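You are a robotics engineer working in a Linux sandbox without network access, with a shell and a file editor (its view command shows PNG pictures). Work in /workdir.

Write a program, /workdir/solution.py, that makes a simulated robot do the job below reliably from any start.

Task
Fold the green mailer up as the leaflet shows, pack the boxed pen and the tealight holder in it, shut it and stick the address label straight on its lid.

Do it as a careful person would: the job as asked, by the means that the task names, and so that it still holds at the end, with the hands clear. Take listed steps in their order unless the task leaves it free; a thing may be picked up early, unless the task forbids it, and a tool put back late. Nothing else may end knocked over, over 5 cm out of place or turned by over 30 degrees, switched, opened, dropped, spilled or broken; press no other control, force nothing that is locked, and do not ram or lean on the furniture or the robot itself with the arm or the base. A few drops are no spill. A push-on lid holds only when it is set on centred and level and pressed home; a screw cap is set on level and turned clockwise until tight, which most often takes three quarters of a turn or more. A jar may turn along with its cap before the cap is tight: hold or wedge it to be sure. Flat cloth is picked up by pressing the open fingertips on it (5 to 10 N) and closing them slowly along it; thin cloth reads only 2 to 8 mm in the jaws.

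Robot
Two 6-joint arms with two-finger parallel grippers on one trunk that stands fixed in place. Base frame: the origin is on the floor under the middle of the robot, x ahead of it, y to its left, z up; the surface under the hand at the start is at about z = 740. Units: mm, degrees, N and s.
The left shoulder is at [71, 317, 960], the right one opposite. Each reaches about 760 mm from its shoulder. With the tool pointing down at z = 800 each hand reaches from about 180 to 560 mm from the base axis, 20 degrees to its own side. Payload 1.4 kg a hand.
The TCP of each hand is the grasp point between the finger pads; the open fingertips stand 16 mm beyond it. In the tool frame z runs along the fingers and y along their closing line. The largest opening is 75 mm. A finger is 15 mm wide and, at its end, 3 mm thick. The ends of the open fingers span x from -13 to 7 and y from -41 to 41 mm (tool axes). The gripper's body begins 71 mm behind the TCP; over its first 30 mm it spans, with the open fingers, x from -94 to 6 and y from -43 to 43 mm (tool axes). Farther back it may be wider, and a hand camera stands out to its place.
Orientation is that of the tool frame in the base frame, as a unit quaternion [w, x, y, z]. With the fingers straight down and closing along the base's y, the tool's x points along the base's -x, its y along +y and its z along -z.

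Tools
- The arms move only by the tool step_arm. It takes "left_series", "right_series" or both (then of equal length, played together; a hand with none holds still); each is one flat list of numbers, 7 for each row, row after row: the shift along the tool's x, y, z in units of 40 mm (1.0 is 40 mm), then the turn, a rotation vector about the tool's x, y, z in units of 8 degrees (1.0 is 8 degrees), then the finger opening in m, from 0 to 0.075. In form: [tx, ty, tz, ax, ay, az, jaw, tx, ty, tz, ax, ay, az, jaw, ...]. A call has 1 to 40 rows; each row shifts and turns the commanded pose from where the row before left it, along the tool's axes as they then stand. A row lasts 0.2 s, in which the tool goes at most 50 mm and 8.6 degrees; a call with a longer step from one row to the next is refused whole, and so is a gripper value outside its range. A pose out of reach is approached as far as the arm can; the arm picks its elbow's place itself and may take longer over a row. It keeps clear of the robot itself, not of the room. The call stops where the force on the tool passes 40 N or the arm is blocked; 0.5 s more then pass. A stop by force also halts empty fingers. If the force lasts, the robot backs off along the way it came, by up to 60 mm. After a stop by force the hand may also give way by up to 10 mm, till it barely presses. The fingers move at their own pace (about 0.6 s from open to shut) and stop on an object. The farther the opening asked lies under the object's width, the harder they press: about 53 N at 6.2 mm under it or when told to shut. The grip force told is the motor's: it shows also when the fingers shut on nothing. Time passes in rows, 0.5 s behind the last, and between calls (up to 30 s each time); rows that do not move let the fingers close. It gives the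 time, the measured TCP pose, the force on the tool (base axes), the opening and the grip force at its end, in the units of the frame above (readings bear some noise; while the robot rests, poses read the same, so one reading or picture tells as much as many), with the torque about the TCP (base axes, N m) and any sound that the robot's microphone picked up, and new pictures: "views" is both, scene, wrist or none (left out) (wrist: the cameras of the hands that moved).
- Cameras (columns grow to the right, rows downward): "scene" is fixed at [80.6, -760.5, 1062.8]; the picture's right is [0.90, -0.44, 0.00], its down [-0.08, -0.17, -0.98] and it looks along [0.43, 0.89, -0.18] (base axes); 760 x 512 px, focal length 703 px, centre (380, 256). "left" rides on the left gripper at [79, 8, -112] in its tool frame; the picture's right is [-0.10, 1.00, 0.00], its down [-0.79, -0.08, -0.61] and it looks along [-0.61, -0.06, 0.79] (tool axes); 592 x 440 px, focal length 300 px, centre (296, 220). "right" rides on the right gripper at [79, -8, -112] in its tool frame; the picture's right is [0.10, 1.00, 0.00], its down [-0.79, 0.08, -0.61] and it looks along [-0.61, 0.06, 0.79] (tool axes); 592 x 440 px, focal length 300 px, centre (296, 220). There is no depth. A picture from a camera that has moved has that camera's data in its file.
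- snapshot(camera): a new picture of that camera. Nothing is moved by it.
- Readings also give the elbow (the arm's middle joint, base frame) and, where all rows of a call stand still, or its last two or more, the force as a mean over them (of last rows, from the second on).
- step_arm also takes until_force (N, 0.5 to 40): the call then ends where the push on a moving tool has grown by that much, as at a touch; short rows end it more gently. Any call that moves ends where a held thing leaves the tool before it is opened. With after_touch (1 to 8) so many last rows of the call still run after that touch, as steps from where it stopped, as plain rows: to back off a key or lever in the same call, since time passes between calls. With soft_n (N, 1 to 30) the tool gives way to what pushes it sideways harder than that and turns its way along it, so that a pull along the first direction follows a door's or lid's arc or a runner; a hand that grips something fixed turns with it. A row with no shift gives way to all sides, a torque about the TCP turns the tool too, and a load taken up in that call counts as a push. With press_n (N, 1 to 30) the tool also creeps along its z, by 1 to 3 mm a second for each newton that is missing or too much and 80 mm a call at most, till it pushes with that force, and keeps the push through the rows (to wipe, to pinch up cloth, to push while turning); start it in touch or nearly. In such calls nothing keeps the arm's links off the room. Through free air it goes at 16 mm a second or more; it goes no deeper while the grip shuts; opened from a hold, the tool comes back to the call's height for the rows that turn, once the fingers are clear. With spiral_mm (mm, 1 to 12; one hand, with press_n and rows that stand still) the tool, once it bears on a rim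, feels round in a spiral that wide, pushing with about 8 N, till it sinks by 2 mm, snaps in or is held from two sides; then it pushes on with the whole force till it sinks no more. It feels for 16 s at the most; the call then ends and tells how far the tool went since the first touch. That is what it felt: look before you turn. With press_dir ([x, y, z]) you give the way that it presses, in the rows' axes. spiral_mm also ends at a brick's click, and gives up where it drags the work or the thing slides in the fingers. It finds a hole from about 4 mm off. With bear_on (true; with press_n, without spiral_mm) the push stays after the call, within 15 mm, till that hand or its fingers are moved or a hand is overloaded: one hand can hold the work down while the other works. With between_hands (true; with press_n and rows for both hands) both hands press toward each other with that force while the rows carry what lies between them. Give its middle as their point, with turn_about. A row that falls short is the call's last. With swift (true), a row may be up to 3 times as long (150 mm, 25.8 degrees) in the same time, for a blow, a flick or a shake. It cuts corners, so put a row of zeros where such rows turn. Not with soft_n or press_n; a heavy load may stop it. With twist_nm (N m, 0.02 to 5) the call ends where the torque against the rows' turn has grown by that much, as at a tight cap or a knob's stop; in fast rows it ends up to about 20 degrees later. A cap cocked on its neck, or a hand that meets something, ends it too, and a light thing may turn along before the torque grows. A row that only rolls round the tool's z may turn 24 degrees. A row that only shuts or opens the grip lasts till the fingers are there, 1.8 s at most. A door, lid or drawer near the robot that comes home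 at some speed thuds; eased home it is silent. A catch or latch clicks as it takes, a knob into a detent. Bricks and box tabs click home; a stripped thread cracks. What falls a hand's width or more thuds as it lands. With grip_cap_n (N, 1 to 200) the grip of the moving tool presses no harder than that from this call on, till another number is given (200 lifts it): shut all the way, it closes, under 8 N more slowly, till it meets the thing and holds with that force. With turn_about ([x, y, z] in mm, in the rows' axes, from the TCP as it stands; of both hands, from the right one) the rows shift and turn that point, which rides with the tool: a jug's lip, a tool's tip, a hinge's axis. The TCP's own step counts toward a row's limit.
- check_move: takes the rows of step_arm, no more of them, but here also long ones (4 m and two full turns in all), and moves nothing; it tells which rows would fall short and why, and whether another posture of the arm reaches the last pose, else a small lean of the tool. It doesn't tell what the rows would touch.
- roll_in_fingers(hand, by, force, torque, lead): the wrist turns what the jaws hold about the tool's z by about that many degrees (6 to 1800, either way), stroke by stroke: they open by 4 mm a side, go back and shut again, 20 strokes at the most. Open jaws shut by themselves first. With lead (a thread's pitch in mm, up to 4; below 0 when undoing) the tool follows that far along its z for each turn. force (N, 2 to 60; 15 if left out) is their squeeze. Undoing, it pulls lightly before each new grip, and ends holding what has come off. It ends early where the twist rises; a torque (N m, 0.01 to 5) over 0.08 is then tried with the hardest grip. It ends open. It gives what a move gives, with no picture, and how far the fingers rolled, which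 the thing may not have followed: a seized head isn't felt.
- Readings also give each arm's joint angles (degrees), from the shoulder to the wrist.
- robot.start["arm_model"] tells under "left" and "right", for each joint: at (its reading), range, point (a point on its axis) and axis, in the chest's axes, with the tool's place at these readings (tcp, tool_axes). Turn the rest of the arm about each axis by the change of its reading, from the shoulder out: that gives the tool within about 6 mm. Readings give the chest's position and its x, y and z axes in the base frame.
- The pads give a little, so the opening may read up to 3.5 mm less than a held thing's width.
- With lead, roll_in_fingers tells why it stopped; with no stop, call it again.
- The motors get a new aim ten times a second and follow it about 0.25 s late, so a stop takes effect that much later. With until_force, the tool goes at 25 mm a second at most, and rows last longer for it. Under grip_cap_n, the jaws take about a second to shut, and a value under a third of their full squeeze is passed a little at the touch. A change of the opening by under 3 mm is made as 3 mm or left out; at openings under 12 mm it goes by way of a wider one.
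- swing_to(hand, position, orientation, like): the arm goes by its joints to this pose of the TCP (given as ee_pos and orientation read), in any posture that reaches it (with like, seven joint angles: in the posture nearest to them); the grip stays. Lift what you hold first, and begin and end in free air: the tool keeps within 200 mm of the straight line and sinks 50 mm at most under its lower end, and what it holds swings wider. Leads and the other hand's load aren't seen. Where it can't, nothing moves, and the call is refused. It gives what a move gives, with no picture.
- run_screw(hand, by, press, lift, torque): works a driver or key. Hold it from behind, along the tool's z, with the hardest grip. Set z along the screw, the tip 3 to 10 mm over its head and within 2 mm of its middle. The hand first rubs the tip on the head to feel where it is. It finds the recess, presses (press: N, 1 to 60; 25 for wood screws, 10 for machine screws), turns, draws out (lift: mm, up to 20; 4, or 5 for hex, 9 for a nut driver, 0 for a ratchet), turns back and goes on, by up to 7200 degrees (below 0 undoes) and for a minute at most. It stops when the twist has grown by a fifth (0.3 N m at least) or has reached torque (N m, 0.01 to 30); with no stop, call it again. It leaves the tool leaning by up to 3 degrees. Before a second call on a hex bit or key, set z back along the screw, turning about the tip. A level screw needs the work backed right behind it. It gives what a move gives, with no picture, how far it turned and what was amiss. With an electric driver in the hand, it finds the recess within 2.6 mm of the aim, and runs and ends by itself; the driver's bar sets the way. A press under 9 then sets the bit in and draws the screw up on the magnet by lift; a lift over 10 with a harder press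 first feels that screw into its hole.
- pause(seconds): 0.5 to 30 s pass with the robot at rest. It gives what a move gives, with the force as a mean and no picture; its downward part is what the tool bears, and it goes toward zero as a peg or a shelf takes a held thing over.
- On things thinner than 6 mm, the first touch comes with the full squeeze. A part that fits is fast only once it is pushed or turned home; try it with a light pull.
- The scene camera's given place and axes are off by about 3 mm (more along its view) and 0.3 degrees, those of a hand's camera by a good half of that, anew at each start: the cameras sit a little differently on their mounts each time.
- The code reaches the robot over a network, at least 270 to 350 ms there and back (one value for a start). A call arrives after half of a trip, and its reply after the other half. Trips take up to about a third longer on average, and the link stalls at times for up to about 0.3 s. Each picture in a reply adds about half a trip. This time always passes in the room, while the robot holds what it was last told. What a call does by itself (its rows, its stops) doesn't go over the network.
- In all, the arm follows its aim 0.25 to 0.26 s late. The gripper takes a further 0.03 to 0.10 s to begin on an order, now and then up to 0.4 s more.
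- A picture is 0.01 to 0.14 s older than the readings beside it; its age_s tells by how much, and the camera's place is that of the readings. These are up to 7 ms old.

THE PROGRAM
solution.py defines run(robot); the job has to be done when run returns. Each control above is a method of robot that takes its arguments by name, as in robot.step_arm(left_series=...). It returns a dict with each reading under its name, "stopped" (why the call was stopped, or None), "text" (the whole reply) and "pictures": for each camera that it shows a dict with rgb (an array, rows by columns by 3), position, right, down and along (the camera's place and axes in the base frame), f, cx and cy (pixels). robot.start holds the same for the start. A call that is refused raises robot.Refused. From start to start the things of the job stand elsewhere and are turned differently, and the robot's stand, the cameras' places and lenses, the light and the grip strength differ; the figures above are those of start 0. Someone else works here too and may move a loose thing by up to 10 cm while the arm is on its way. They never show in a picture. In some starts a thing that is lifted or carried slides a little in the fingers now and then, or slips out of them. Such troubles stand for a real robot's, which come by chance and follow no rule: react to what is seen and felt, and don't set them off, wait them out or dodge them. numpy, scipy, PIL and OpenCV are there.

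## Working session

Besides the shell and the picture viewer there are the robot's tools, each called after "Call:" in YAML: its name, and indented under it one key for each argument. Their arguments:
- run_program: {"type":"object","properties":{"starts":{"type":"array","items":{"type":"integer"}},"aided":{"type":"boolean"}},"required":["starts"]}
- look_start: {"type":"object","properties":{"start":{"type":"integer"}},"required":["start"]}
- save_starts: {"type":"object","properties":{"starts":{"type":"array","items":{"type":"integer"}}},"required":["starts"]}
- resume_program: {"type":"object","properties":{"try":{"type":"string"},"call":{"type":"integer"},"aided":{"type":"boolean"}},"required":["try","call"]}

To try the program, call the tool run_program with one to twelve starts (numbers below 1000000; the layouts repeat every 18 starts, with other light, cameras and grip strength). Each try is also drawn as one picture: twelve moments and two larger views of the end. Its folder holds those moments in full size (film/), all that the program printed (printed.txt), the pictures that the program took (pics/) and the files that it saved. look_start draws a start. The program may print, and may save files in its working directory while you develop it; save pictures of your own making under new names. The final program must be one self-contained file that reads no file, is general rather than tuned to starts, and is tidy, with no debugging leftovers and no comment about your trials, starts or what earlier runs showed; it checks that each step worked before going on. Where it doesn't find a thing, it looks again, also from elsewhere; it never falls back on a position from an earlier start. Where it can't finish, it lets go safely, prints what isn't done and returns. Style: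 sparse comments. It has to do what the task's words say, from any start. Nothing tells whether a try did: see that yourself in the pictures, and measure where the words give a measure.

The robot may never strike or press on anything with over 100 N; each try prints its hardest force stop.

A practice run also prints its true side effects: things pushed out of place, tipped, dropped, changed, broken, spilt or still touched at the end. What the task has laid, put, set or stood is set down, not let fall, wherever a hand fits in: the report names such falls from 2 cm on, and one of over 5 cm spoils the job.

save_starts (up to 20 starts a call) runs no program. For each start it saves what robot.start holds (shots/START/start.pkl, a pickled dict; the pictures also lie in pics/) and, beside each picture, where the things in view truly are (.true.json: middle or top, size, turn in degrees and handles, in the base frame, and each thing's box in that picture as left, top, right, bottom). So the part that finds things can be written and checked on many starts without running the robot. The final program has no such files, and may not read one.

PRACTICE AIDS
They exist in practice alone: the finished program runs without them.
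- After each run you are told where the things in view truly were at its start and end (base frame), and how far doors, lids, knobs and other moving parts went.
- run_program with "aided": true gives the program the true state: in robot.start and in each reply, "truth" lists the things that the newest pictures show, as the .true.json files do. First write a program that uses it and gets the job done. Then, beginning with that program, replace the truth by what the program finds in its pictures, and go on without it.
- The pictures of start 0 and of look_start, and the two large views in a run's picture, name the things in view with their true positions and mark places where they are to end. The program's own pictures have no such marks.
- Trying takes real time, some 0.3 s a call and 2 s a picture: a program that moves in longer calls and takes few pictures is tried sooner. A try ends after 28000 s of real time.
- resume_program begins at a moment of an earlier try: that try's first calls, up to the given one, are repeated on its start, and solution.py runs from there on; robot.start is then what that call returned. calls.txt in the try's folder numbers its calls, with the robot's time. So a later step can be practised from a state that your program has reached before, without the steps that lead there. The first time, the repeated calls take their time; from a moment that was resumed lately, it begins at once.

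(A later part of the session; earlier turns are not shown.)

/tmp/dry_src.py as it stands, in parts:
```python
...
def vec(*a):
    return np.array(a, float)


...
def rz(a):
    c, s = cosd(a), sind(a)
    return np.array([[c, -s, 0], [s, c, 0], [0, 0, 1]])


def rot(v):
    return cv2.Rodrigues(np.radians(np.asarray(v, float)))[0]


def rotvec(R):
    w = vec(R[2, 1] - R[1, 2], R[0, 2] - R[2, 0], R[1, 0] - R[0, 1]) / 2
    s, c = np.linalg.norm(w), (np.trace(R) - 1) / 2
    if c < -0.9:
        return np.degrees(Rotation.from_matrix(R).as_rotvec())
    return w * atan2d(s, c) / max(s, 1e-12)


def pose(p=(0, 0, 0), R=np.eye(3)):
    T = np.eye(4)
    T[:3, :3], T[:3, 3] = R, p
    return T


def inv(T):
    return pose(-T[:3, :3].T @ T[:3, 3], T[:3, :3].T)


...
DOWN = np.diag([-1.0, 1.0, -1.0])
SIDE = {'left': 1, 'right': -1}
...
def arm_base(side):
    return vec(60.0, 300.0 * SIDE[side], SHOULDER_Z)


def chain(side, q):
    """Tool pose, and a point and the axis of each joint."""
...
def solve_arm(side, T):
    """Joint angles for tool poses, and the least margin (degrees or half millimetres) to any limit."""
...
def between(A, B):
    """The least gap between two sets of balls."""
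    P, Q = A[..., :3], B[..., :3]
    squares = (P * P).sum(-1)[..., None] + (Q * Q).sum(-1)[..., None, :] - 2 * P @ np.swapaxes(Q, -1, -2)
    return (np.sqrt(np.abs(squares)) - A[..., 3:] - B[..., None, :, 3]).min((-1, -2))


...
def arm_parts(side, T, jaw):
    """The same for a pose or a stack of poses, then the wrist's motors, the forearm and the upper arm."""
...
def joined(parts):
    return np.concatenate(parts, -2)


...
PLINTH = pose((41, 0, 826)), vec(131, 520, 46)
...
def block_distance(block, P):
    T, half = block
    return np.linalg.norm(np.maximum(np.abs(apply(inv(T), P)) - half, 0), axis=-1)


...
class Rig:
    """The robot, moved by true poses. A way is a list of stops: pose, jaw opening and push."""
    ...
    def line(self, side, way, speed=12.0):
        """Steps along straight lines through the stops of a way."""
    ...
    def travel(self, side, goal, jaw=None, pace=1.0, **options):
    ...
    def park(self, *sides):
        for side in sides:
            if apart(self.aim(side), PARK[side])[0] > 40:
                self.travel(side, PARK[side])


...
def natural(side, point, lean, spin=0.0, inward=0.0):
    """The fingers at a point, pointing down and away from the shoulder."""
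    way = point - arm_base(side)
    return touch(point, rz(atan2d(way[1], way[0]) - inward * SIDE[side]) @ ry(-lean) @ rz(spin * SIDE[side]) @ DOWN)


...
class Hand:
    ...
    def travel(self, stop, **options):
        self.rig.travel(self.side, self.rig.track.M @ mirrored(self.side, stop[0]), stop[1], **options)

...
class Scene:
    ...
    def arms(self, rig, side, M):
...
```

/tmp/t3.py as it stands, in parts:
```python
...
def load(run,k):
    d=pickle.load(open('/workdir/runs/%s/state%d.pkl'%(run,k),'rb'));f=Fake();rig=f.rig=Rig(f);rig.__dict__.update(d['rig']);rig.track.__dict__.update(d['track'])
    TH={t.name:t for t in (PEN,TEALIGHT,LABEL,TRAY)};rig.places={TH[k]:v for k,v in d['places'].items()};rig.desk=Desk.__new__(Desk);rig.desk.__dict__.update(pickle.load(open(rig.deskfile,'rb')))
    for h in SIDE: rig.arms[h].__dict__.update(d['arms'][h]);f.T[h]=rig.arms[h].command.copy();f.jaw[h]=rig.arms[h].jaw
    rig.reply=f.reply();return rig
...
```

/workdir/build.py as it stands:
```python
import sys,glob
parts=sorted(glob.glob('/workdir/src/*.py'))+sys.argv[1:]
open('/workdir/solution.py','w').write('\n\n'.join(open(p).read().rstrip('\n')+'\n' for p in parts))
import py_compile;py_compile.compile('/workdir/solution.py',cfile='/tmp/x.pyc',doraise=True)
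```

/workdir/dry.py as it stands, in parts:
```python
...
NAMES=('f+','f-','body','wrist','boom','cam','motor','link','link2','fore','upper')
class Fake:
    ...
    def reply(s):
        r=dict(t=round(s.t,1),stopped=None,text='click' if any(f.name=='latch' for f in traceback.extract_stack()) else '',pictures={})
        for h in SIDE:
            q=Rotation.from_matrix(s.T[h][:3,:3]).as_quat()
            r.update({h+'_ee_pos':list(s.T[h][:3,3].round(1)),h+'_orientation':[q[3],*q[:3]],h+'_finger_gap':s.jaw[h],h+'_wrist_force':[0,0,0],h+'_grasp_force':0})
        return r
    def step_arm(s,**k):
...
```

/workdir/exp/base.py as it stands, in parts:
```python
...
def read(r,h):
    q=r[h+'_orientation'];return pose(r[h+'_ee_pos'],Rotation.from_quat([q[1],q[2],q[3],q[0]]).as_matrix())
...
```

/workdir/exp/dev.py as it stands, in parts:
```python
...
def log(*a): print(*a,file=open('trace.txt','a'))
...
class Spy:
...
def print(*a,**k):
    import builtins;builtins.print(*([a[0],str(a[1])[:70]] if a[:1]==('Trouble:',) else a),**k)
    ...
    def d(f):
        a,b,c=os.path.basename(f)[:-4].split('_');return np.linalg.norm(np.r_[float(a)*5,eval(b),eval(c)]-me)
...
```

```bash
cd /workdir
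grep -h "short" runs/090_start*/trace.txt | cut -c1-700; cat runs/091*/out.txt | tail -8 | cut -c1-400; cat dry.py | head -70; cat tmp/sub.py; cat /tmp/t3.py
```

```text
  ! 274 left hand out of reach, approached as far as the arm can: row 7 (row 7: the arm would meet the other arm; short by 27.0 mm and 0.0 degrees)
TROUBLE @274 a move fell short turn_box:2098 drag:1341 travel:1065 play:973
  ! 98 left hand out of reach, approached as far as the arm can: row 16 (row 16: the arm would meet the robot's body; short by 4.0 mm and 0.0 degrees)
TROUBLE @98 a move fell short first_side:1682 drag:1345 play:973
  ! 283 right hand out of reach, approached as far as the arm can: row 12 (row 12: the arm would meet the robot's body; short by 12.0 mm and 2.0 degrees)
TROUBLE @283 a move fell short stick_label:2139 take_label:2106 travel:1065 play:973
18 -3 left 5 0.9 moved 24 F along -0.8 up 5.7 e 4
18 -3 right 5 0.9 moved 22 F along -2.2 up 5.4 e 2
18 6 left 5 0.9 moved 20 F along -3.8 up 4.5 e 0
18 6 right 5 0.9 moved 20 F along -2.3 up 2.2 e 2
18 -6 left 5 0.9 moved 21 F along -3.2 up 4.9 e 2
18 -6 right 5 0.9 moved 19 F along -3.2 up 4.4 e -0
18 12 left 5 0.9 moved 23 F along -3.2 up 6.3 e 2
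18 12 right 5 0.9 moved 20 F along -3.5 up 2.2 e 2
"""dry.py starts... : runs the stages on a perfect, blind robot with saved desk maps (reach / clearance check)."""
import sys,pickle,os,time,traceback
sys.path.insert(0,'/workdir')
src='\n\n'.join(open('/workdir/src/'+f).read() for f in sorted(os.listdir('/workdir/src')) if f.endswith('.py'));open('/tmp/dry_src.py','w').write(src)
exec(compile(src,'/tmp/dry_src.py','exec'))
np.set_printoptions(precision=0,suppress=True,linewidth=200)
NAMES=('f+','f-','body','wrist','boom','cam','motor','link','link2','fore','upper')
class Fake:
    Refused=RuntimeError
    def __init__(s):
        s.T={h:PARK[h].copy() for h in SIDE};s.jaw={h:75. for h in SIDE};s.t=0;s.start=s.reply();s.n=0;s.clear()
    def clear(s): s.low=(99,'');s.thing=(99,'');s.arms=(99,'');s.card=(99,'')
    def reply(s):
        r=dict(t=round(s.t,1),stopped=None,text='click' if any(f.name=='latch' for f in traceback.extract_stack()) else '',pictures={})
        for h in SIDE:
            q=Rotation.from_matrix(s.T[h][:3,:3]).as_quat()
            r.update({h+'_ee_pos':list(s.T[h][:3,3].round(1)),h+'_orientation':[q[3],*q[:3]],h+'_finger_gap':s.jaw[h],h+'_wrist_force':[0,0,0],h+'_grasp_force':0})
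        return r
    def step_arm(s,**k):
        st=[f for f in traceback.extract_stack() if f.filename=='/tmp/dry_src.py' and f.name not in('play','move','travel','grip','settle')];w='%s:%d'%(st[-1].name,st[-1].lineno)
        A={h:np.reshape(k[h+'_series'],(-1,7)) for h in SIDE if h+'_series' in k};n=len(list(A.values())[0]);s.n+=1
        for i in range(n):
            for h in A:
                r=A[h][i]
                if np.linalg.norm(r[:3])*40>50 or np.linalg.norm(r[3:6])*8>8.6: print('ROW TOO LONG',w,r*100)
                s.T[h]=s.T[h]@pose(r[:3]*40,rot(r[3:6]*8));s.jaw[h]=r[6]*1000;s.low=min(s.low,(solve_arm(h,s.T[h])[1],h[0]+w))
            if i%2==0 or i==n-1:
                P={h:arm_parts(h,true_pose(h,s.rig.arms[h].joints,np.zeros(24)) if i==n-1 else s.T[h],s.jaw[h]) for h in SIDE}
                for h in A:
                    for j in range(2,10):
                        s.thing=min(s.thing,(s.rig.desk.distance(P[h][j]).min(),h[0]+NAMES[j]+' '+w))
                g=between(joined(P['left'][2:]),joined(P['right'][2:]))
                if g<min(s.arms[0],30): s.arms=min((between(a,b),NAMES[i+2]+'-'+NAMES[j+2]+' '+w) for i,a in enumerate(P['left'][2:]) for j,b in enumerate(P['right'][2:]))
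        s.t+=.2*n+1;return s.reply()
    def snapshot(s,**k): return s.reply()
def see(rig,folds=None,*a,**k):
    for n,v in (folds or {}).items(): rig.track.expect(n,v,2)
spot=lambda *a:True;in_hand=lambda rig,g:g;Hand.check_hold=lambda *a:None;Rig.views=lambda s:[];Rig.snap=lambda s,*a:[];Rig.settle=lambda *a:None
_gap=Rig.gap
def gap(s,h):
    f=sys._getframe(1);return f.f_locals['width'] if f.f_code.co_name=='take' else 7 if f.f_code.co_name=='hem' else _gap(s,h)
Rig.gap=gap
LABEL.locate=lambda v,w,p,near,r:(near.copy(),True)
_bp=best_place;LOG=[]
def why(rig,side,scenes,origin,place,thr=2.5):
    return ' '.join('%s%d=%.0f'%(t.__name__[0],k,c) for k,sc in enumerate(scenes) for t in (Scene.reach,Scene.footing,Scene.things,Scene.arms) for c in [np.sum(t(sc,rig,side,lying((origin+sc.share*(place-origin))[None])))] if c>thr)
def best_place(rig,side,scenes,origin=None,**k):
    c,p=_bp(rig,side,scenes,origin,**k);LOG.append('%s%.0f%s%s'%(side[0].upper(),c,p,why(rig,side,scenes,rig.track.place if origin is None else origin,p)));return c,p
def world(s):
    d,t,th,pl=pickle.load(open('/workdir/tmp/desk%d.pkl'%s,'rb'));f=Fake();rig=f.rig=Rig(f);rig.track.x[PLACE]=t['x'][PLACE];rig.desk=Desk.__new__(Desk);rig.desk.__dict__.update(d)
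    rig.places={k:pl[k.name] for k in (PEN,TEALIGHT,LABEL,TRAY)};return f,rig
if __name__=='__main__':
  V='-v' in sys.argv
  for s in [int(a) for a in sys.argv[1:] if a[0]!='-']:
    f,rig=world(s);print('start',s,rig.track.place,'edge',rig.desk.edge);t0=time.time()
    FROM=[a[2:] for a in sys.argv if a[:2]=='--']
    if FROM:
        rig.track.x[PLACE]=max(400,rig.desk.edge+90),40,-85
        for n,v in SHUT_BOX.items(): rig.track.expect(n,v,2)
    for name,fn in STEPS[1:] if not FROM else STEPS[int(FROM[0]):]:
        f.clear();err=''
        try: fn(rig)
        except Failed as e: err='FAILED %s '%e+' '.join('%s:%d'%(x.name,x.lineno) for x in traceback.extract_tb(sys.exc_info()[2])[1:4])
        o=['%s %.0f %s'%(k,*v) for k,v,lim in (('ik',f.low,9),('thing',f.thing,6),('arms',f.arms,24)) if v[0]<lim]
        if o or err or V: print('  ',name.split(' the ')[-1],rig.track.place,*o,err,*(['\n        ',*LOG] if V else []))
        LOG.clear()
        if err: break
    print('   calls',f.n,'t %.0f'%f.t,'cpu %.0f'%(time.time()-t0))
import glob as _g
def _f(f): return f if '/' in f else _g.glob('/workdir/src/'+f+'*')[0]
def sub(f,a,b,n=1):
    f=_f(f);s=open(f).read();assert s.count(a)>=1,(f,a);open(f,'w').write(s.replace(a,b) if n==0 else s.replace(a,b,n))
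def redo(f,start,end,new):
    f=_f(f);s=open(f).read();i=s.index(start);j=s.index(end,i+1) if end else len(s);open(f,'w').write(s[:i]+new+s[j:])
import sys
sys.argv=['x']
exec(open('/workdir/dry.py').read().split("if __name__")[0])
np.set_printoptions(precision=1)
def load(run,k):
    d=pickle.load(open('/workdir/runs/%s/state%d.pkl'%(run,k),'rb'));f=Fake();rig=f.rig=Rig(f);rig.__dict__.update(d['rig']);rig.track.__dict__.update(d['track'])
    TH={t.name:t for t in (PEN,TEALIGHT,LABEL,TRAY)};rig.places={TH[k]:v for k,v in d['places'].items()};rig.desk=Desk.__new__(Desk);rig.desk.__dict__.update(pickle.load(open(rig.deskfile,'rb')))
    for h in SIDE: rig.arms[h].__dict__.update(d['arms'][h]);f.T[h]=rig.arms[h].command.copy();f.jaw[h]=rig.arms[h].jaw
    rig.reply=f.reply();return rig
if __name__=='__main__':
  for s in (1,2,4,6,8,11,13,15):
    rig=load('090_start%d'%s,1);o=[]
    for h in SIDE:
        T=natural(h,vec(280,150*SIDE[h],760),20);q=joints_for(h,T,rig.track.error(h))[0];o.append(apply(chain(h,q)[0],(0,0,-90))-apply(T,(0,0,-90)))
    print(s,*o)
  rig=load('090_start4',9);slant,g=plan_label(rig);print(slant)
  P=rig.route('right',at_feeder(rig,slant,-30,35)[0],26)
  for a,b in zip(P[:-1],P[1:]):
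    for q in np.linspace(a,b,7):
        o=[]
        for T in (true_pose('right',q,rig.track.error('right')),chain('right',q)[0]):
            o.append(min(((block_distance(PLINTH,p[:,:3])-p[:,3]).min().round(),NAMES[i]) for i,p in enumerate(arm_parts('right',T,26))))
        print(q,T[:3,3],*o)
```

```bash
cd /workdir && cat > exp/guard.py <<'EOF'
import pickle
def run(robot):
    rig=Rig(robot);rng=np.random.default_rng(int(abs(robot.start['right_ee_pos'][1])*10));out=[]
    def rows(A,B):
        S=inv(A)@B;return [float(x) for x in list(S[:3,3]/40)+list(rotvec(S[:3,:3])/8)]+[0.03]
    def rand(side,lo,hi):
        while True:
            p=rng.uniform(lo,hi)*vec(1,SIDE[side],1)
            R=rot((rng.uniform(-55,55),rng.uniform(-55,35),0))@rz(rng.uniform(-180,180))@DOWN
            T=pose(p,R)
            if solve_arm(side,T)[1]>4: return T
    rig.park('left','right')
    txt=open('out.txt','w')
    for k in range(500):
        side='right'
        while True:
            T=rand(side,(140,-60,750),(330,520,1000))
            b=joined(arm_parts(side,T,30)[:-1]);d=(block_distance(PLINTH,b[:,:3])-b[:,3]).min()
            if d>0 and (d<70 or k%2): break
        r=robot.check_move(right_series=rows(rig.arms[side].command,T));out.append(('body',rig.arms[side].command.copy(),T,r['text']))
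        if k<6: print(r['text'],file=txt)
    for k in range(500):
        while True:
            A,B=rand('left',(250,-150,760),(520,200,950)),rand('right',(250,-150,760),(520,200,950))
            if -15<between(joined(arm_parts('left',A,30)),joined(arm_parts('right',B,30)))<70: break
        r=robot.check_move(left_series=rows(rig.arms['left'].command,A),right_series=rows(rig.arms['right'].command,B));out.append(('arms',A,B,r['text']))
        if k<6: print(r['text'],file=txt)
    pickle.dump(out,open('guard.pkl','wb'))
    side='right';log=lambda *a:print(*a,file=txt)
    T=natural(side,vec(280,-300,830),0);rig.travel(side,T,0);a=rig.reply['right_ee_pos']
    r=rig.robot.step_arm(right_series=[.5,0,0,0,0,0,0]*8+[-.5,0,0,0,0,0,0]*8+[0]*14);log(a,r['right_ee_pos'],r['text'][:600])
    r=rig.robot.step_arm(right_series=[.5,0,0,0,0,0,0]*8);log(r['right_ee_pos'],r['text'][:400])
    r=rig.robot.step_arm(right_series=[-.5,0,0,0,0,0,0]*8);log(r['right_ee_pos'],r['text'][:400])
    txt.close()
EOF
python3 build.py exp/guard.py
```

```text
(no output)
```

Call:
run_program:
  starts: [3,0]
  aided: true

```text
start 3: the program ran to its end; ended at 376 s after 1006 calls; force stops 0; side effects: none; picture: runs/092_start3/film.png
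truly, at the start (base frame, mm): green mailer middle [384.0, -3.0, 741.0], turned -75.0 degrees; boxed pen middle [456.0, 402.0, 758.0], turned -58.0 degrees; green mailer inside top [387.0, -2.0, 743.0], turned -75.0 degrees; tealight holder middle [388.0, 339.0, 759.0], turned -60.0 degrees; address label middle [360.0, -433.0, 815.0], turned -111.0 degrees; green mailer right front ear middle [326.0, -144.0, 741.0], turned to -0.0 degrees (shut 90.0, open 0.0); green mailer front wall middle [294.0, -27.0, 741.0], turned to 0.0 degrees (shut 90.0, open 0.0); green mailer right outer wall middle [418.0, -131.0, 741.0], turned to -0.0 degrees (shut 90.0, open 0.0); green mailer left inner wall middle [330.0, 198.0, 741.0], turned to 0.0 degrees (shut 90.0, open 0.0); green mailer left wall top middle [339.0, 162.0, 741.0], turned to 0.0 degrees (shut 90.0, open 0.0); green mailer right wall top middle [428.0, -168.0, 741.0], turned to 0.0 degrees (shut 90.0, open 0.0); green mailer left outer wall middle [349.0, 126.0, 741.0], turned to -0.0 degrees (shut 90.0, open 0.0); green mailer right inner wall middle [437.0, -204.0, 741.0], turned to 0.0 degrees (shut 90.0, open 0.0); green mailer left back ear middle [441.0, 138.0, 741.0], turned to 0.0 degrees (shut 90.0, open 0.0); green mailer left front ear middle [263.0, 91.0, 741.0], turned to -0.0 degrees (shut 90.0, open 0.0); green mailer right back ear middle [504.0, -96.0, 741.0], turned to 0.0 degrees (shut 90.0, open 0.0)
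truly, at the end (base frame, mm): green mailer middle [384.0, -3.0, 741.0], turned -75.0 degrees; boxed pen middle [456.0, 402.0, 758.0], turned -58.0 degrees; green mailer inside top [387.0, -2.0, 743.0], turned -75.0 degrees; tealight holder middle [388.0, 339.0, 759.0], turned -60.0 degrees; address label middle [360.0, -433.0, 815.0], turned -111.0 degrees; green mailer right inner wall middle [437.0, -204.0, 741.0], turned to 0.0 degrees (shut 90.0, open 0.0); label feeder middle [397.0, -448.0, 777.0], turned -111.0 degrees; green mailer right wall top middle [428.0, -168.0, 741.0], turned to 0.0 degrees (shut 90.0, open 0.0); green mailer right front ear middle [326.0, -144.0, 741.0], turned to -0.0 degrees (shut 90.0, open 0.0); green mailer right outer wall middle [418.0, -131.0, 741.0], turned to -0.0 degrees (shut 90.0, open 0.0); order board middle [413.0, 376.0, 744.0], turned -60.0 degrees; green mailer right back ear middle [504.0, -96.0, 741.0], turned to 0.0 degrees (shut 90.0, open 0.0); green mailer left inner wall middle [330.0, 198.0, 741.0], turned to 0.0 degrees (shut 90.0, open 0.0); green mailer left wall top middle [339.0, 162.0, 741.0], turned to 0.0 degrees (shut 90.0, open 0.0); green mailer front wall middle [294.0, -27.0, 741.0], turned to 0.0 degrees (shut 90.0, open 0.0); green mailer left outer wall middle [349.0, 126.0, 741.0], turned to -0.0 degrees (shut 90.0, open 0.0)
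truly, parts that move: green mailer right front ear turns from 90 (shut) to 0 (open) degrees: -0 at the start, -0 to -0 on the way, -0 at the end; green mailer front wall turns from 90 (shut) to 0 (open) degrees: 0 at the start, 0 to 0 on the way, 0 at the end; green mailer right outer wall turns from 90 (shut) to 0 (open) degrees: -0 at the start, -0 to -0 on the way, -0 at the end; green mailer left inner wall turns from 90 (shut) to 0 (open) degrees: 0 at the start, 0 to 0 on the way, 0 at the end; green mailer left wall top turns from 90 (shut) to 0 (open) degrees: 0 at the start, 0 to 0 on the way, 0 at the end; green mailer right wall top turns from 90 (shut) to 0 (open) degrees: 0 at the start, 0 to 0 on the way, 0 at the end; green mailer left outer wall turns from 90 (shut) to 0 (open) degrees: -0 at the start, -0 to -0 on the way, -0 at the end; green mailer right inner wall turns from 90 (shut) to 0 (open) degrees: 0 at the start, 0 to 0 on the way, 0 at the end

start 0: the program ran to its end; ended at 372 s after 1006 calls; force stops 0; side effects: none; picture: runs/092_start0/film.png
truly, at the start (base frame, mm): green mailer middle [391.0, 113.0, 741.0], turned -75.0 degrees; boxed pen middle [478.0, 519.0, 758.0], turned 28.0 degrees; green mailer inside top [395.0, 114.0, 743.0], turned -75.0 degrees; tealight holder middle [536.0, 447.0, 759.0], turned 26.0 degrees; address label middle [386.0, -282.0, 815.0], turned -76.0 degrees; green mailer right front ear middle [334.0, -28.0, 741.0], turned to -0.0 degrees (shut 90.0, open 0.0); green mailer front wall middle [301.0, 88.0, 741.0], turned to -0.0 degrees (shut 90.0, open 0.0); green mailer right outer wall middle [426.0, -16.0, 741.0], turned to -0.0 degrees (shut 90.0, open 0.0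); green mailer right wall top middle [436.0, -52.0, 741.0], turned to 0.0 degrees (shut 90.0, open 0.0); green mailer right inner wall middle [446.0, -88.0, 741.0], turned to 0.0 degrees (shut 90.0, open 0.0); green mailer left front ear middle [270.0, 206.0, 741.0], turned to -0.0 degrees (shut 90.0, open 0.0); green mailer right back ear middle [512.0, 20.0, 741.0], turned to 0.0 degrees (shut 90.0, open 0.0); green mailer back wall middle [482.0, 137.0, 741.0], turned to -0.0 degrees (shut 90.0, open 0.0); green mailer left outer wall middle [356.0, 241.0, 741.0], turned to -0.0 degrees (shut 90.0, open 0.0); green mailer left wall top middle [346.0, 278.0, 741.0], turned to 0.0 degrees (shut 90.0, open 0.0); label feeder middle [425.0, -272.0, 777.0], turned -76.0 degrees
truly, at the end (base frame, mm): green mailer middle [391.0, 113.0, 741.0], turned -75.0 degrees; boxed pen middle [478.0, 519.0, 758.0], turned 28.0 degrees; green mailer inside top [395.0, 114.0, 743.0], turned -75.0 degrees; tealight holder middle [536.0, 447.0, 759.0], turned 26.0 degrees; address label middle [386.0, -282.0, 815.0], turned -76.0 degrees; label feeder middle [425.0, -272.0, 777.0], turned -76.0 degrees; green mailer left inner wall middle [337.0, 314.0, 741.0], turned to 0.0 degrees (shut 90.0, open 0.0); green mailer left wall top middle [346.0, 278.0, 741.0], turned to 0.0 degrees (shut 90.0, open 0.0); green mailer left outer wall middle [356.0, 241.0, 741.0], turned to -0.0 degrees (shut 90.0, open 0.0); green mailer right inner wall middle [446.0, -88.0, 741.0], turned to 0.0 degrees (shut 90.0, open 0.0); green mailer left front ear middle [270.0, 206.0, 741.0], turned to -0.0 degrees (shut 90.0, open 0.0); green mailer left back ear middle [448.0, 254.0, 741.0], turned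 to 0.0 degrees (shut 90.0, open 0.0); green mailer right wall top middle [436.0, -52.0, 741.0], turned to 0.0 degrees (shut 90.0, open 0.0); green mailer right front ear middle [334.0, -28.0, 741.0], turned to -0.0 degrees (shut 90.0, open 0.0); green mailer right outer wall middle [426.0, -16.0, 741.0], turned to -0.0 degrees (shut 90.0, open 0.0); order board middle [500.0, 474.0, 744.0], turned 26.0 degrees
truly, parts that move: green mailer right front ear turns from 90 (shut) to 0 (open) degrees: -0 at the start, -0 to -0 on the way, -0 at the end; green mailer front wall turns from 90 (shut) to 0 (open) degrees: -0 at the start, -0 to -0 on the way, -0 at the end; green mailer right outer wall turns from 90 (shut) to 0 (open) degrees: -0 at the start, -0 to -0 on the way, -0 at the end; green mailer right wall top turns from 90 (shut) to 0 (open) degrees: 0 at the start, 0 to 0 on the way, 0 at the end; green mailer right inner wall turns from 90 (shut) to 0 (open) degrees: 0 at the start, 0 to 0 on the way, 0 at the end; green mailer left front ear turns from 90 (shut) to 0 (open) degrees: -0 at the start, -0 to -0 on the way, -0 at the end; green mailer right back ear turns from 90 (shut) to 0 (open) degrees: 0 at the start, 0 to 0 on the way, 0 at the end; green mailer back wall turns from 90 (shut) to 0 (open) degrees: -0 at the start, -0 to -0 on the way, -0 at the end
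```

```bash
cd /workdir && cut -c1-420 runs/092_start3/out.txt | head -60
```

```text
every row is in reach
every row is in reach
every row is in reach
every row is in reach
every row is in reach
every row is in reach
every row is in reach
every row is in reach
every row is in reach
every row is in reach
every row is in reach
every row is in reach
[278.6, -299.4, 845.6] [229.5, -299.3, 844.0] t: 371.9
left_ee_pos: [298.5, 340.6, 950.4]
left_orientation: [0.089, 0.172, 0.981, -0.015]
left_wrist_force: [-0.2, -0.7, 0.1]
left_wrist_torque: [-0.02, 0.0, -0.01]
left_finger_gap: 75.1
left_grasp_force: 0.1
left_joint angles: [-8.1, -6.2, 0.0, 116.2, 60.8, 85.3, -27.6]
left_elbow: [52.1, 299.1, 1222.1]
right_ee_pos: [229.5, -299.3, 844.0]
right_orientation: [-0.004, 0.0, 1.0, -0.001]
right_wrist_force: [1.5, 0.5, 0.5]
right_wrist_torque: [0.0, -0.03, -0.01]
right_finger_gap: 0.0
right_grasp_force: 43.7
right_joint angles: [0.2, -3.2, 0.0, 140.6, 43.1, 90.0, 0.2]
right_elbow: [65.1, -299.9,
[229.4, -299.3, 844.0] t: 373.0
left_ee_pos: [298.5, 340.6, 950.4]
left_orientation: [0.089, 0.172, 0.981, -0.015]
left_wrist_force: [-0.1, -0.5, 0.4]
left_wrist_torque: [-0.01, 0.0, 0.01]
left_finger_gap: 75.1
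left_grasp_force: 0.1
left_joint angles: [-8.1, -6.2, 0.0, 116.2, 60.8, 85.3, -27.6]
left_elbow: [52.1, 299.1, 1222.1]
right_ee_pos: [229.4, -299.3, 844.0]
right_orientation: [-0.004, 0.0, 1.0, -0.001]
right_wris
[387.8, -298.8, 842.6] t: 375.4
left_ee_pos: [298.5, 340.6, 950.4]
left_orientation: [0.089, 0.172, 0.981, -0.015]
left_wrist_force: [0.1, -0.3, -0.1]
left_wrist_torque: [0.01, -0.02, 0.01]
left_finger_gap: 75.1
left_grasp_force: 0.0
left_joint angles: [-8.1, -6.2, 0.0, 116.2, 60.8, 85.3, -27.6]
left_elbow: [52.1, 299.1, 1222.1]
right_ee_pos: [387.8, -298.8, 842.6]
right_orientation: [-0.003, -0.001, 1.0, -0.001]
right_
```

```bash
cd /workdir && cat > tmp/guard.py <<'EOF'
import sys,re
sys.argv=['x'];exec(open('/workdir/dry.py').read().split("if __name__")[0])
D=pickle.load(open('runs/092_start3/guard.pkl','rb'))+pickle.load(open('runs/092_start0/guard.pkl','rb'))
import collections
if __name__=='__main__':
  print(collections.Counter((k,re.sub(r'[-\d.]+','#',t)[:200]) for k,_,_,t in D).most_common(14))
  n=0
  for k,A,T,t in D:
    if k=='body' and 'body' in t:
        parts=arm_parts('right',T,30);d=min(((block_distance(PLINTH,p[:,:3])-p[:,3]).min().round(),NAMES[i]) for i,p in enumerate(parts[:-1]))
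        n+=1
        if n<45: print(T[:3,3],T[:3,2]*100,solve_arm('right',T)[0],d,re.findall(r'short by ([\d.]+) mm and ([\d.]+)',t))
EOF
python3 tmp/guard.py
```

```text
[(('body', 'every row is in reach'), 893), (('arms', 'every row is in reach'), 672), (('arms', 'left hand would fall short: row # (row #: the arm would meet the other arm; short by # mm and # degrees; another posture of the arm reaches the last pose)\nright hand would fall short: row # (row #: th'), 190), (('body', "right hand would fall short: row # (row #: the arm would meet the robot's body; short by # mm and # degrees; no clear posture reaches the last pose from here; it does with the tool turned by [#, #, #]"), 64), (('arms', 'left hand would fall short: row # (row #: the arm would meet the other arm; short by # mm and # degrees; another posture of the arm reaches the last pose)'), 40), (('arms', "left hand would fall short: row # (row #: the arm would meet the robot's body; short by # mm and # degrees; no clear posture reaches the last pose from here; it does with the tool turned by [#, #, #] "), 25), (('arms', "right hand would fall short: row # (row #: the arm would meet the robot's body; short by # mm and # degrees; no clear posture reaches the last pose from here; it does with the tool turned by [#, #, #]"), 24), (('arms', 'right hand would fall short: row # (row #: the arm would meet the other arm; short by # mm and # degrees; another posture of the arm reaches the last pose)'), 17), (('body', 'right hand would fall short: row # (row #: joint # at its end (# is at the shoulder); short by # mm and # degrees; another posture of the arm reaches the last pose)'), 15), (('body', "right hand would fall short: row # (row #: the arm would meet the robot's body; short by # mm and # degrees; no clear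 posture reaches the last pose from here)"), 13), (('body', "right hand would fall short: row # (row #: the arm would meet the robot's body; short by # mm and # degrees; another posture of the arm reaches the last pose)"), 12), (('arms', "right hand would fall short: row # (row #: the arm would meet the robot's body; short by # mm and # degrees; no clear posture reaches the last pose from here)"), 12), (('arms', 'left hand would fall short: row # (row #: the arm would meet the other arm; short by # mm and # degrees; no clear posture reaches the last pose from here; it does with the tool turned by [#, #, #] deg'), 9), (('arms', "left hand would fall short: row # (row #: the arm would meet the robot's body; short by # mm and # degrees; no clear posture reaches the last pose from here)"), 3)]
[ 173. -429.  981.] [ 20. -62. -76.] [  6. -50. 149.  71. -40.  89.] (np.float64(87.0), 'f+') [('16.0', '8.0')]
[ 186. -267.  900.] [ 23.  21. -95.] [ -4. -36. 148.  56.  13.  -6.] (np.float64(12.0), 'f-') [('54.0', '12.0')]
[ 178. -292.  954.] [ 28. -43. -86.] [ 60. -25. 141.  80. -27.  36.] (np.float64(62.0), 'f+') [('11.0', '7.0')]
[ 153. -206.  922.] [ 48.  30. -82.] [124. -60. 160.  81. -35.  74.] (np.float64(31.0), 'f+') [('86.0', '76.0')]
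[ 202. -233.  951.] [ 25.  72. -65.] [-26. -21. 143.  66.  49.   4.] (np.float64(60.0), 'f-') [('32.0', '14.0')]
[219.  18. 798.] [-29.  74. -60.] [ 48.  21. 140. -12.  45.  56.] (np.float64(7.0), 'f+') [('8.0', '2.0')]
[ 165. -404.  973.] [ 67.  14. -73.] [-92. -18. 133.  77.  42.   4.] (np.float64(77.0), 'f-') [('6.0', '4.0')]
[ 193. -239.  878.] [ 47.  29. -84.] [ 26. -57. 161.  43.   3.  17.] (np.float64(5.0), 'f+') [('43.0', '8.0')]
[ 231. -403.  785.] [  9. -74. -67.] [ -3.   3. 162.   4. -47. -65.] (np.float64(1.0), 'cam') [('49.0', '25.0')]
[ 146. -222.  894.] [ 34.  75. -57.] [-31. -52. 161.  80.  55.  96.] (np.float64(3.0), 'cam') [('40.0', '12.0')]
[ 207. -267.  842.] [  6.  16. -99.] [ -3. -12. 149.  40.   9. -18.] (np.float64(16.0), 'f-') [('46.0', '12.0')]
[161.  13. 924.] [ 80.  15. -58.] [100.  19. 119.  41. -55.  53.] (np.float64(7.0), 'f+') [('54.0', '19.0')]
[ 201. -147.  866.] [-29.  45. -84.] [ 12.   3. 143.  47.  30. -80.] (np.float64(7.0), 'f-') [('9.0', '4.0')]
[ 187. -196.  965.] [ 41.  27. -87.] [ 75. -57. 147.  67. -19.  96.] (np.float64(72.0), 'f+') [('22.0', '18.0')]
[ 210. -229.  924.] [ 76.  28. -59.] [ 61. -73. 162.  44. -32.  16.] (np.float64(45.0), 'f+') [('30.0', '13.0')]
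[ 225. -330.  812.] [ 28.  20. -94.] [-29.  -8. 155.  24.  18.  -1.] (np.float64(7.0), 'body') [('48.0', '15.0')]
[ 167. -213.  944.] [ 59.  32. -74.] [110. -55. 155.  72. -42.  38.] (np.float64(48.0), 'f+') [('48.0', '33.0')]
[ 187. -387.  889.] [ -6. -56. -83.] [ 18. -23. 156.  63. -31. 103.] (np.float64(7.0), 'f+') [('22.0', '18.0')]
[ 171. -105.  884.] [  0.  80. -60.] [ 31. -28. 161.  13.  43.   8.] (np.float64(6.0), 'f+') [('92.0', '19.0')]
[248. -63. 884.] [ 46.  60. -66.] [ 65. -18. 166. -16.  -9.  95.] (np.float64(2.0), 'f+') [('5.0', '2.0')]
[ 170. -353.  933.] [ 17.  -4. -98.] [ -3. -52. 146.  76.  -2. 105.] (np.float64(42.0), 'f+') [('24.0', '15.0')]
[ 181. -172.  920.] [ 61.  39. -69.] [ 32. -83. 166.  51.   0. -96.] (np.float64(25.0), 'f-') [('10.0', '4.0')]
[ 165. -329.  935.] [ 52.  19. -83.] [-96. -37. 152.  81.  30. -39.] (np.float64(43.0), 'f-') [('33.0', '39.0')]
[ 166. -338.  918.] [ 13. -62. -78.] [ 59. -25. 154.  81. -26.  78.] (np.float64(24.0), 'f-') [('37.0', '36.0')]
[ 211. -264.  883.] [ 16.   7. -98.] [  -8.  -40.  155.   57.    5. -106.] (np.float64(15.0), 'f-') [('5.0', '5.0')]
[166. -14. 940.] [ 76.  49. -44.] [ 91. -18. 147.   4. -50. -30.] (np.float64(28.0), 'cam') [('200.0', '32.0')]
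[ 240. -379.  944.] [ 67. -66. -33.] [ 19. -65. 166.  27. -57. -19.] (np.float64(19.0), 'cam') [('34.0', '37.0')]
[ 232. -343.  920.] [ 45. -71. -53.] [ 36. -13. 149.  50. -57. -10.] (np.float64(49.0), 'f+') [('17.0', '13.0')]
[ 160. -376.  900.] [ -7. -17. -98.] [-42. -32. 145.  64. -10. -67.] (np.float64(12.0), 'f+') [('8.0', '7.0')]
[ 203. -301.  891.] [ 42.  63. -65.] [-52.  -4. 147.  57.  46.  16.] (np.float64(15.0), 'f-') [('40.0', '25.0')]
[ 189. -269.  897.] [ 50.  17. -85.] [-40. -61. 162.  61.  27. -53.] (np.float64(9.0), 'f-') [('23.0', '17.0')]
[198. -10. 765.] [-32.   7. -95.] [ 59.  40. 104.  42.  18.  33.] (np.float64(4.0), 'body') [('53.0', '10.0')]
[ 152. -332.  930.] [ 38.  -2. -93.] [-90. -53. 150.  82.  22. -46.] (np.float64(37.0), 'f-') [('45.0', '47.0')]
[ 149. -264.  928.] [-10.  35. -93.] [ 10. -40. 141.  81.  21.  93.] (np.float64(39.0), 'f+') [('40.0', '20.0')]
[ 232. -346.  939.] [ 65. -61. -45.] [ 26. -63. 159.  49. -56. -68.] (np.float64(30.0), 'cam') [('39.0', '52.0')]
[ 257. -250.  808.] [-20.  77. -61.] [-27.  34. 136.  51.  36. -94.] (np.float64(2.0), 'body') [('5.0', '5.0')]
[162.  16. 973.] [ 63.  12. -76.] [ 96.  11. 109.  57. -40.  62.] (np.float64(80.0), 'f+') [('12.0', '4.0')]
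[ 198. -169.  927.] [ 37.  51. -78.] [ 40. -49. 151.  40.   9.  18.] (np.float64(40.0), 'f+') [('15.0', '4.0')]
[ 168. -344.  943.] [ 64.  53. -56.] [-97.   0. 147.  80.  35. -28.] (np.float64(27.0), 'f+') [('17.0', '20.0')]
[ 200. -219.  914.] [ 70.  65. -29.] [-43. -50. 171.  46.  73.  15.] (np.float64(14.0), 'cam') [('85.0', '39.0')]
[ 192. -197.  842.] [-35.  64. -69.] [ -3.  22. 137.  49.  38. -10.] (np.float64(0.0), 'f-') [('5.0', '2.0')]
[ 169. -230.  893.] [ 55.  37. -75.] [  7. -74. 162.  54.  18.  -8.] (np.float64(4.0), 'f-') [('93.0', '18.0')]
[ 170. -288.  907.] [ -6.  74. -67.] [-57.   1. 146.  77.  21. -70.] (np.float64(7.0), 'f+') [('13.0', '14.0')]
[ 168. -336.  894.] [ 27. -54. -79.] [ 65. -26. 161.  70. -29.  59.] (np.float64(7.0), 'f-') [('35.0', '29.0')]
```

```bash
cd /workdir && cat > tmp/guard2.py <<'EOF'
exec(open('/workdir/tmp/guard.py').read().split("if __name__=='__main__':\n  print")[0])
np.set_printoptions(precision=0,suppress=True,linewidth=200)
S=[]
for k,A,T,t in D:
    if k=='body' and ('body' in t or 'every' in t): S.append(('right',T,'body' in t,t))
    if k=='arms':
        for h,P in(('left',A),('right',T)):
            l=[x for x in t.split('\n') if x.startswith(h)]
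            if l and 'body' in l[0] or not l: S.append((h,P,bool(l),l[0] if l else ''))
y=np.array([s[2] for s in S]);print(len(y),y.sum())
# boundary poses
rows=[]
for h,T,bad,t in S:
    parts=arm_parts(h,T,30)
    d1=[(block_distance(PLINTH,p[:,:3])-p[:,3]).min() for p in parts[:-1]]
    b=arm_base(h)
    d2=[(np.hypot(np.linalg.norm(p[:,:2]-b[:2],axis=1),np.maximum(np.abs(p[:,2]-930)-60,0))-p[:,3]).min() for p in parts[:-1]]
    rows.append(d1+d2)
X=np.array(rows);np.savez('/tmp/g.npz',X=X,y=y)
import matplotlib
EOF
python3 tmp/guard2.py 2>&1 | head; python3 - <<'EOF'
import numpy as np,cv2
d=np.load('/tmp/g.npz');X,y=d['X'],d['y']
a=X[:,:10].min(1);b=X[:,10:16].min(1)
im=np.full((700,900,3),255,np.uint8)
for v in range(-20,160,10): cv2.line(im,(int((v+20)*5),0),(int((v+20)*5),700),(220,220,220));cv2.putText(im,str(v),(int((v+20)*5),695),0,.4,(0,0,0))
for v in range(0,350,20): cv2.line(im,(0,680-v*2),(900,680-v*2),(220,220,220));cv2.putText(im,str(v),(0,680-v*2),0,.4,(0,0,0))
for p,q,t in zip(a,b,y): cv2.circle(im,(int((p+20)*5),int(680-q*2)),3 if t else 2,(0,0,255) if t else (0,160,0),-1)
cv2.imwrite('/tmp/m.png',im)
EOF
```

```text
2521 161
Traceback (most recent call last):
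  File "/workdir/tmp/guard2.py", line 20, in <module>
    import matplotlib
ModuleNotFoundError: No module named 'matplotlib'
```

View /tmp/m.png

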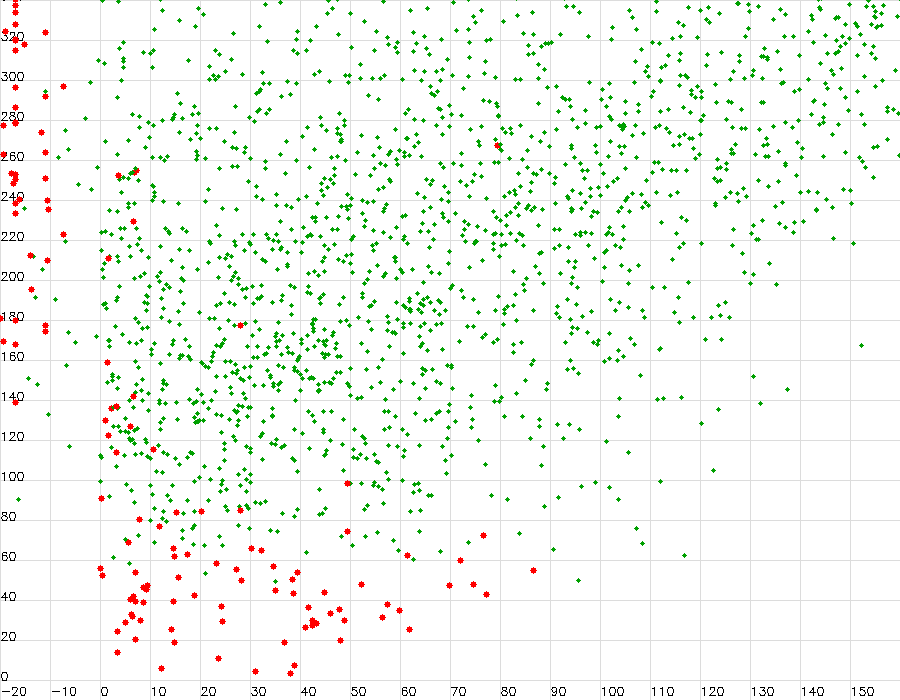

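```bash
cd /workdir && cat > tmp/guard3.py <<'EOF'
exec(open('/workdir/tmp/guard2.py').read().split("import matplotlib")[0])
def info(h,T):
    parts=arm_parts(h,T,30);b=arm_base(h)
    return 'plinth',min((round((block_distance(PLINTH,p[:,:3])-p[:,3]).min()),NAMES[i]) for i,p in enumerate(parts[:-1])),'col',min((round((np.hypot(np.linalg.norm(p[:,:2]-b[:2],axis=1),np.maximum(np.abs(p[:,2]-930)-60,0))-p[:,3]).min()),NAMES[i]) for i,p in enumerate(parts[:6])),'upper',min((round(between(p,parts[-1])),NAMES[i]) for i,p in enumerate(parts[:6]))
print('090_4',*info('right',chain('right',vec(33,3,143,45,-43,-17))[0]))
for (h,T,bad,t),x in zip(S,X):
    if bad and x[:10].min()>8 and x[10:16].min()>68: print(T[:3,3],solve_arm(h,T)[0],*info(h,T),re.findall(r'short by ([\d.]+) mm and ([\d.]+)',t))
R=[]
for k,A,T,t in D:
    if k=='arms' and ('other arm' in t or 'every' in t):
        a,b=arm_parts('left',A,30),arm_parts('right',T,30)
        g=min((between(p,q),NAMES[i],NAMES[j]) for i,p in enumerate(a) for j,q in enumerate(b))
        R.append((g,'other arm' in t,between(joined(a[2:]),joined(b[2:]))))
for lo in range(-15,70,5):
    s=[r for r in R if lo<=r[0][0]<lo+5];print(lo,len(s),sum(r[1] for r in s),[(r[0][1],r[0][2]) for r in s if r[1]][:6] if lo>=20 else '')
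EOF
python3 tmp/guard3.py 2>&1
```

```text
2521 161
090_4 plinth (31, 'body') col (56, 'cam') upper (-9, 'cam')
[ 165. -404.  973.] [-92. -18. 133.  77.  42.   4.] plinth (77, 'f-') col (72, 'cam') upper (-10, 'cam') [('6.0', '4.0')]
[166. -14. 940.] [ 91. -18. 147.   4. -50. -30.] plinth (28, 'cam') col (177, 'cam') upper (116, 'cam') [('200.0', '32.0')]
[ 160. -376.  900.] [-42. -32. 145.  64. -10. -67.] plinth (12, 'f+') col (77, 'body') upper (14, 'body') [('8.0', '7.0')]
[162.  16. 973.] [ 96.  11. 109.  57. -40.  62.] plinth (80, 'f+') col (267, 'body') upper (177, 'cam') [('12.0', '4.0')]
[ 218. -451.  907.] [-81. -45. 169.  12.  39. -51.] plinth (28, 'f-') col (85, 'wrist') upper (29, 'wrist') [('68.0', '64.0')]
[ 169. -243.  936.] [ 87.   8. 140.  80. -31.  30.] plinth (20, 'f-') col (84, 'body') upper (17, 'body') [('9.0', '7.0')]
[ 191. -253.  895.] [ 61.   5. 137.  72. -47. -71.] plinth (15, 'f+') col (84, 'cam') upper (24, 'cam') [('81.0', '29.0')]
[174. -64. 898.] [ 53. -30. 157.   8.  11. -31.] plinth (11, 'f-') col (115, 'cam') upper (56, 'cam') [('131.0', '16.0')]
[ 163. -298.  944.] [ 47. -17. 137.  79. -25.   6.] plinth (49, 'f+') col (74, 'f+') upper (-4, 'cam') [('4.0', '1.0')]
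[ 262. -249.  933.] [ 37. -47. 154.  36. -40. -48.] plinth (50, 'cam') col (98, 'cam') upper (36, 'cam') [('40.0', '23.0')]
-15 92 58 
-10 97 52 
-5 70 35 
0 74 33 
5 52 14 
10 54 19 
15 56 17 
20 53 7 [('cam', 'link2'), ('link2', 'cam'), ('motor', 'upper'), ('body', 'f+'), ('cam', 'link2'), ('link2', 'body')]
25 47 10 [('link2', 'cam'), ('f-', 'motor'), ('cam', 'fore'), ('fore', 'cam'), ('fore', 'fore'), ('cam', 'body')]
30 41 4 [('motor', 'fore'), ('link2', 'fore'), ('f-', 'body'), ('upper', 'motor')]
35 45 4 [('fore', 'fore'), ('link2', 'body'), ('fore', 'body'), ('link2', 'fore')]
40 43 3 [('cam', 'link2'), ('body', 'link2'), ('f+', 'f-')]
45 46 2 [('fore', 'fore'), ('link2', 'fore')]
50 47 2 [('cam', 'f+'), ('cam', 'body')]
55 43 2 [('fore', 'fore'), ('fore', 'fore')]
60 36 0 []
65 38 0 []
```

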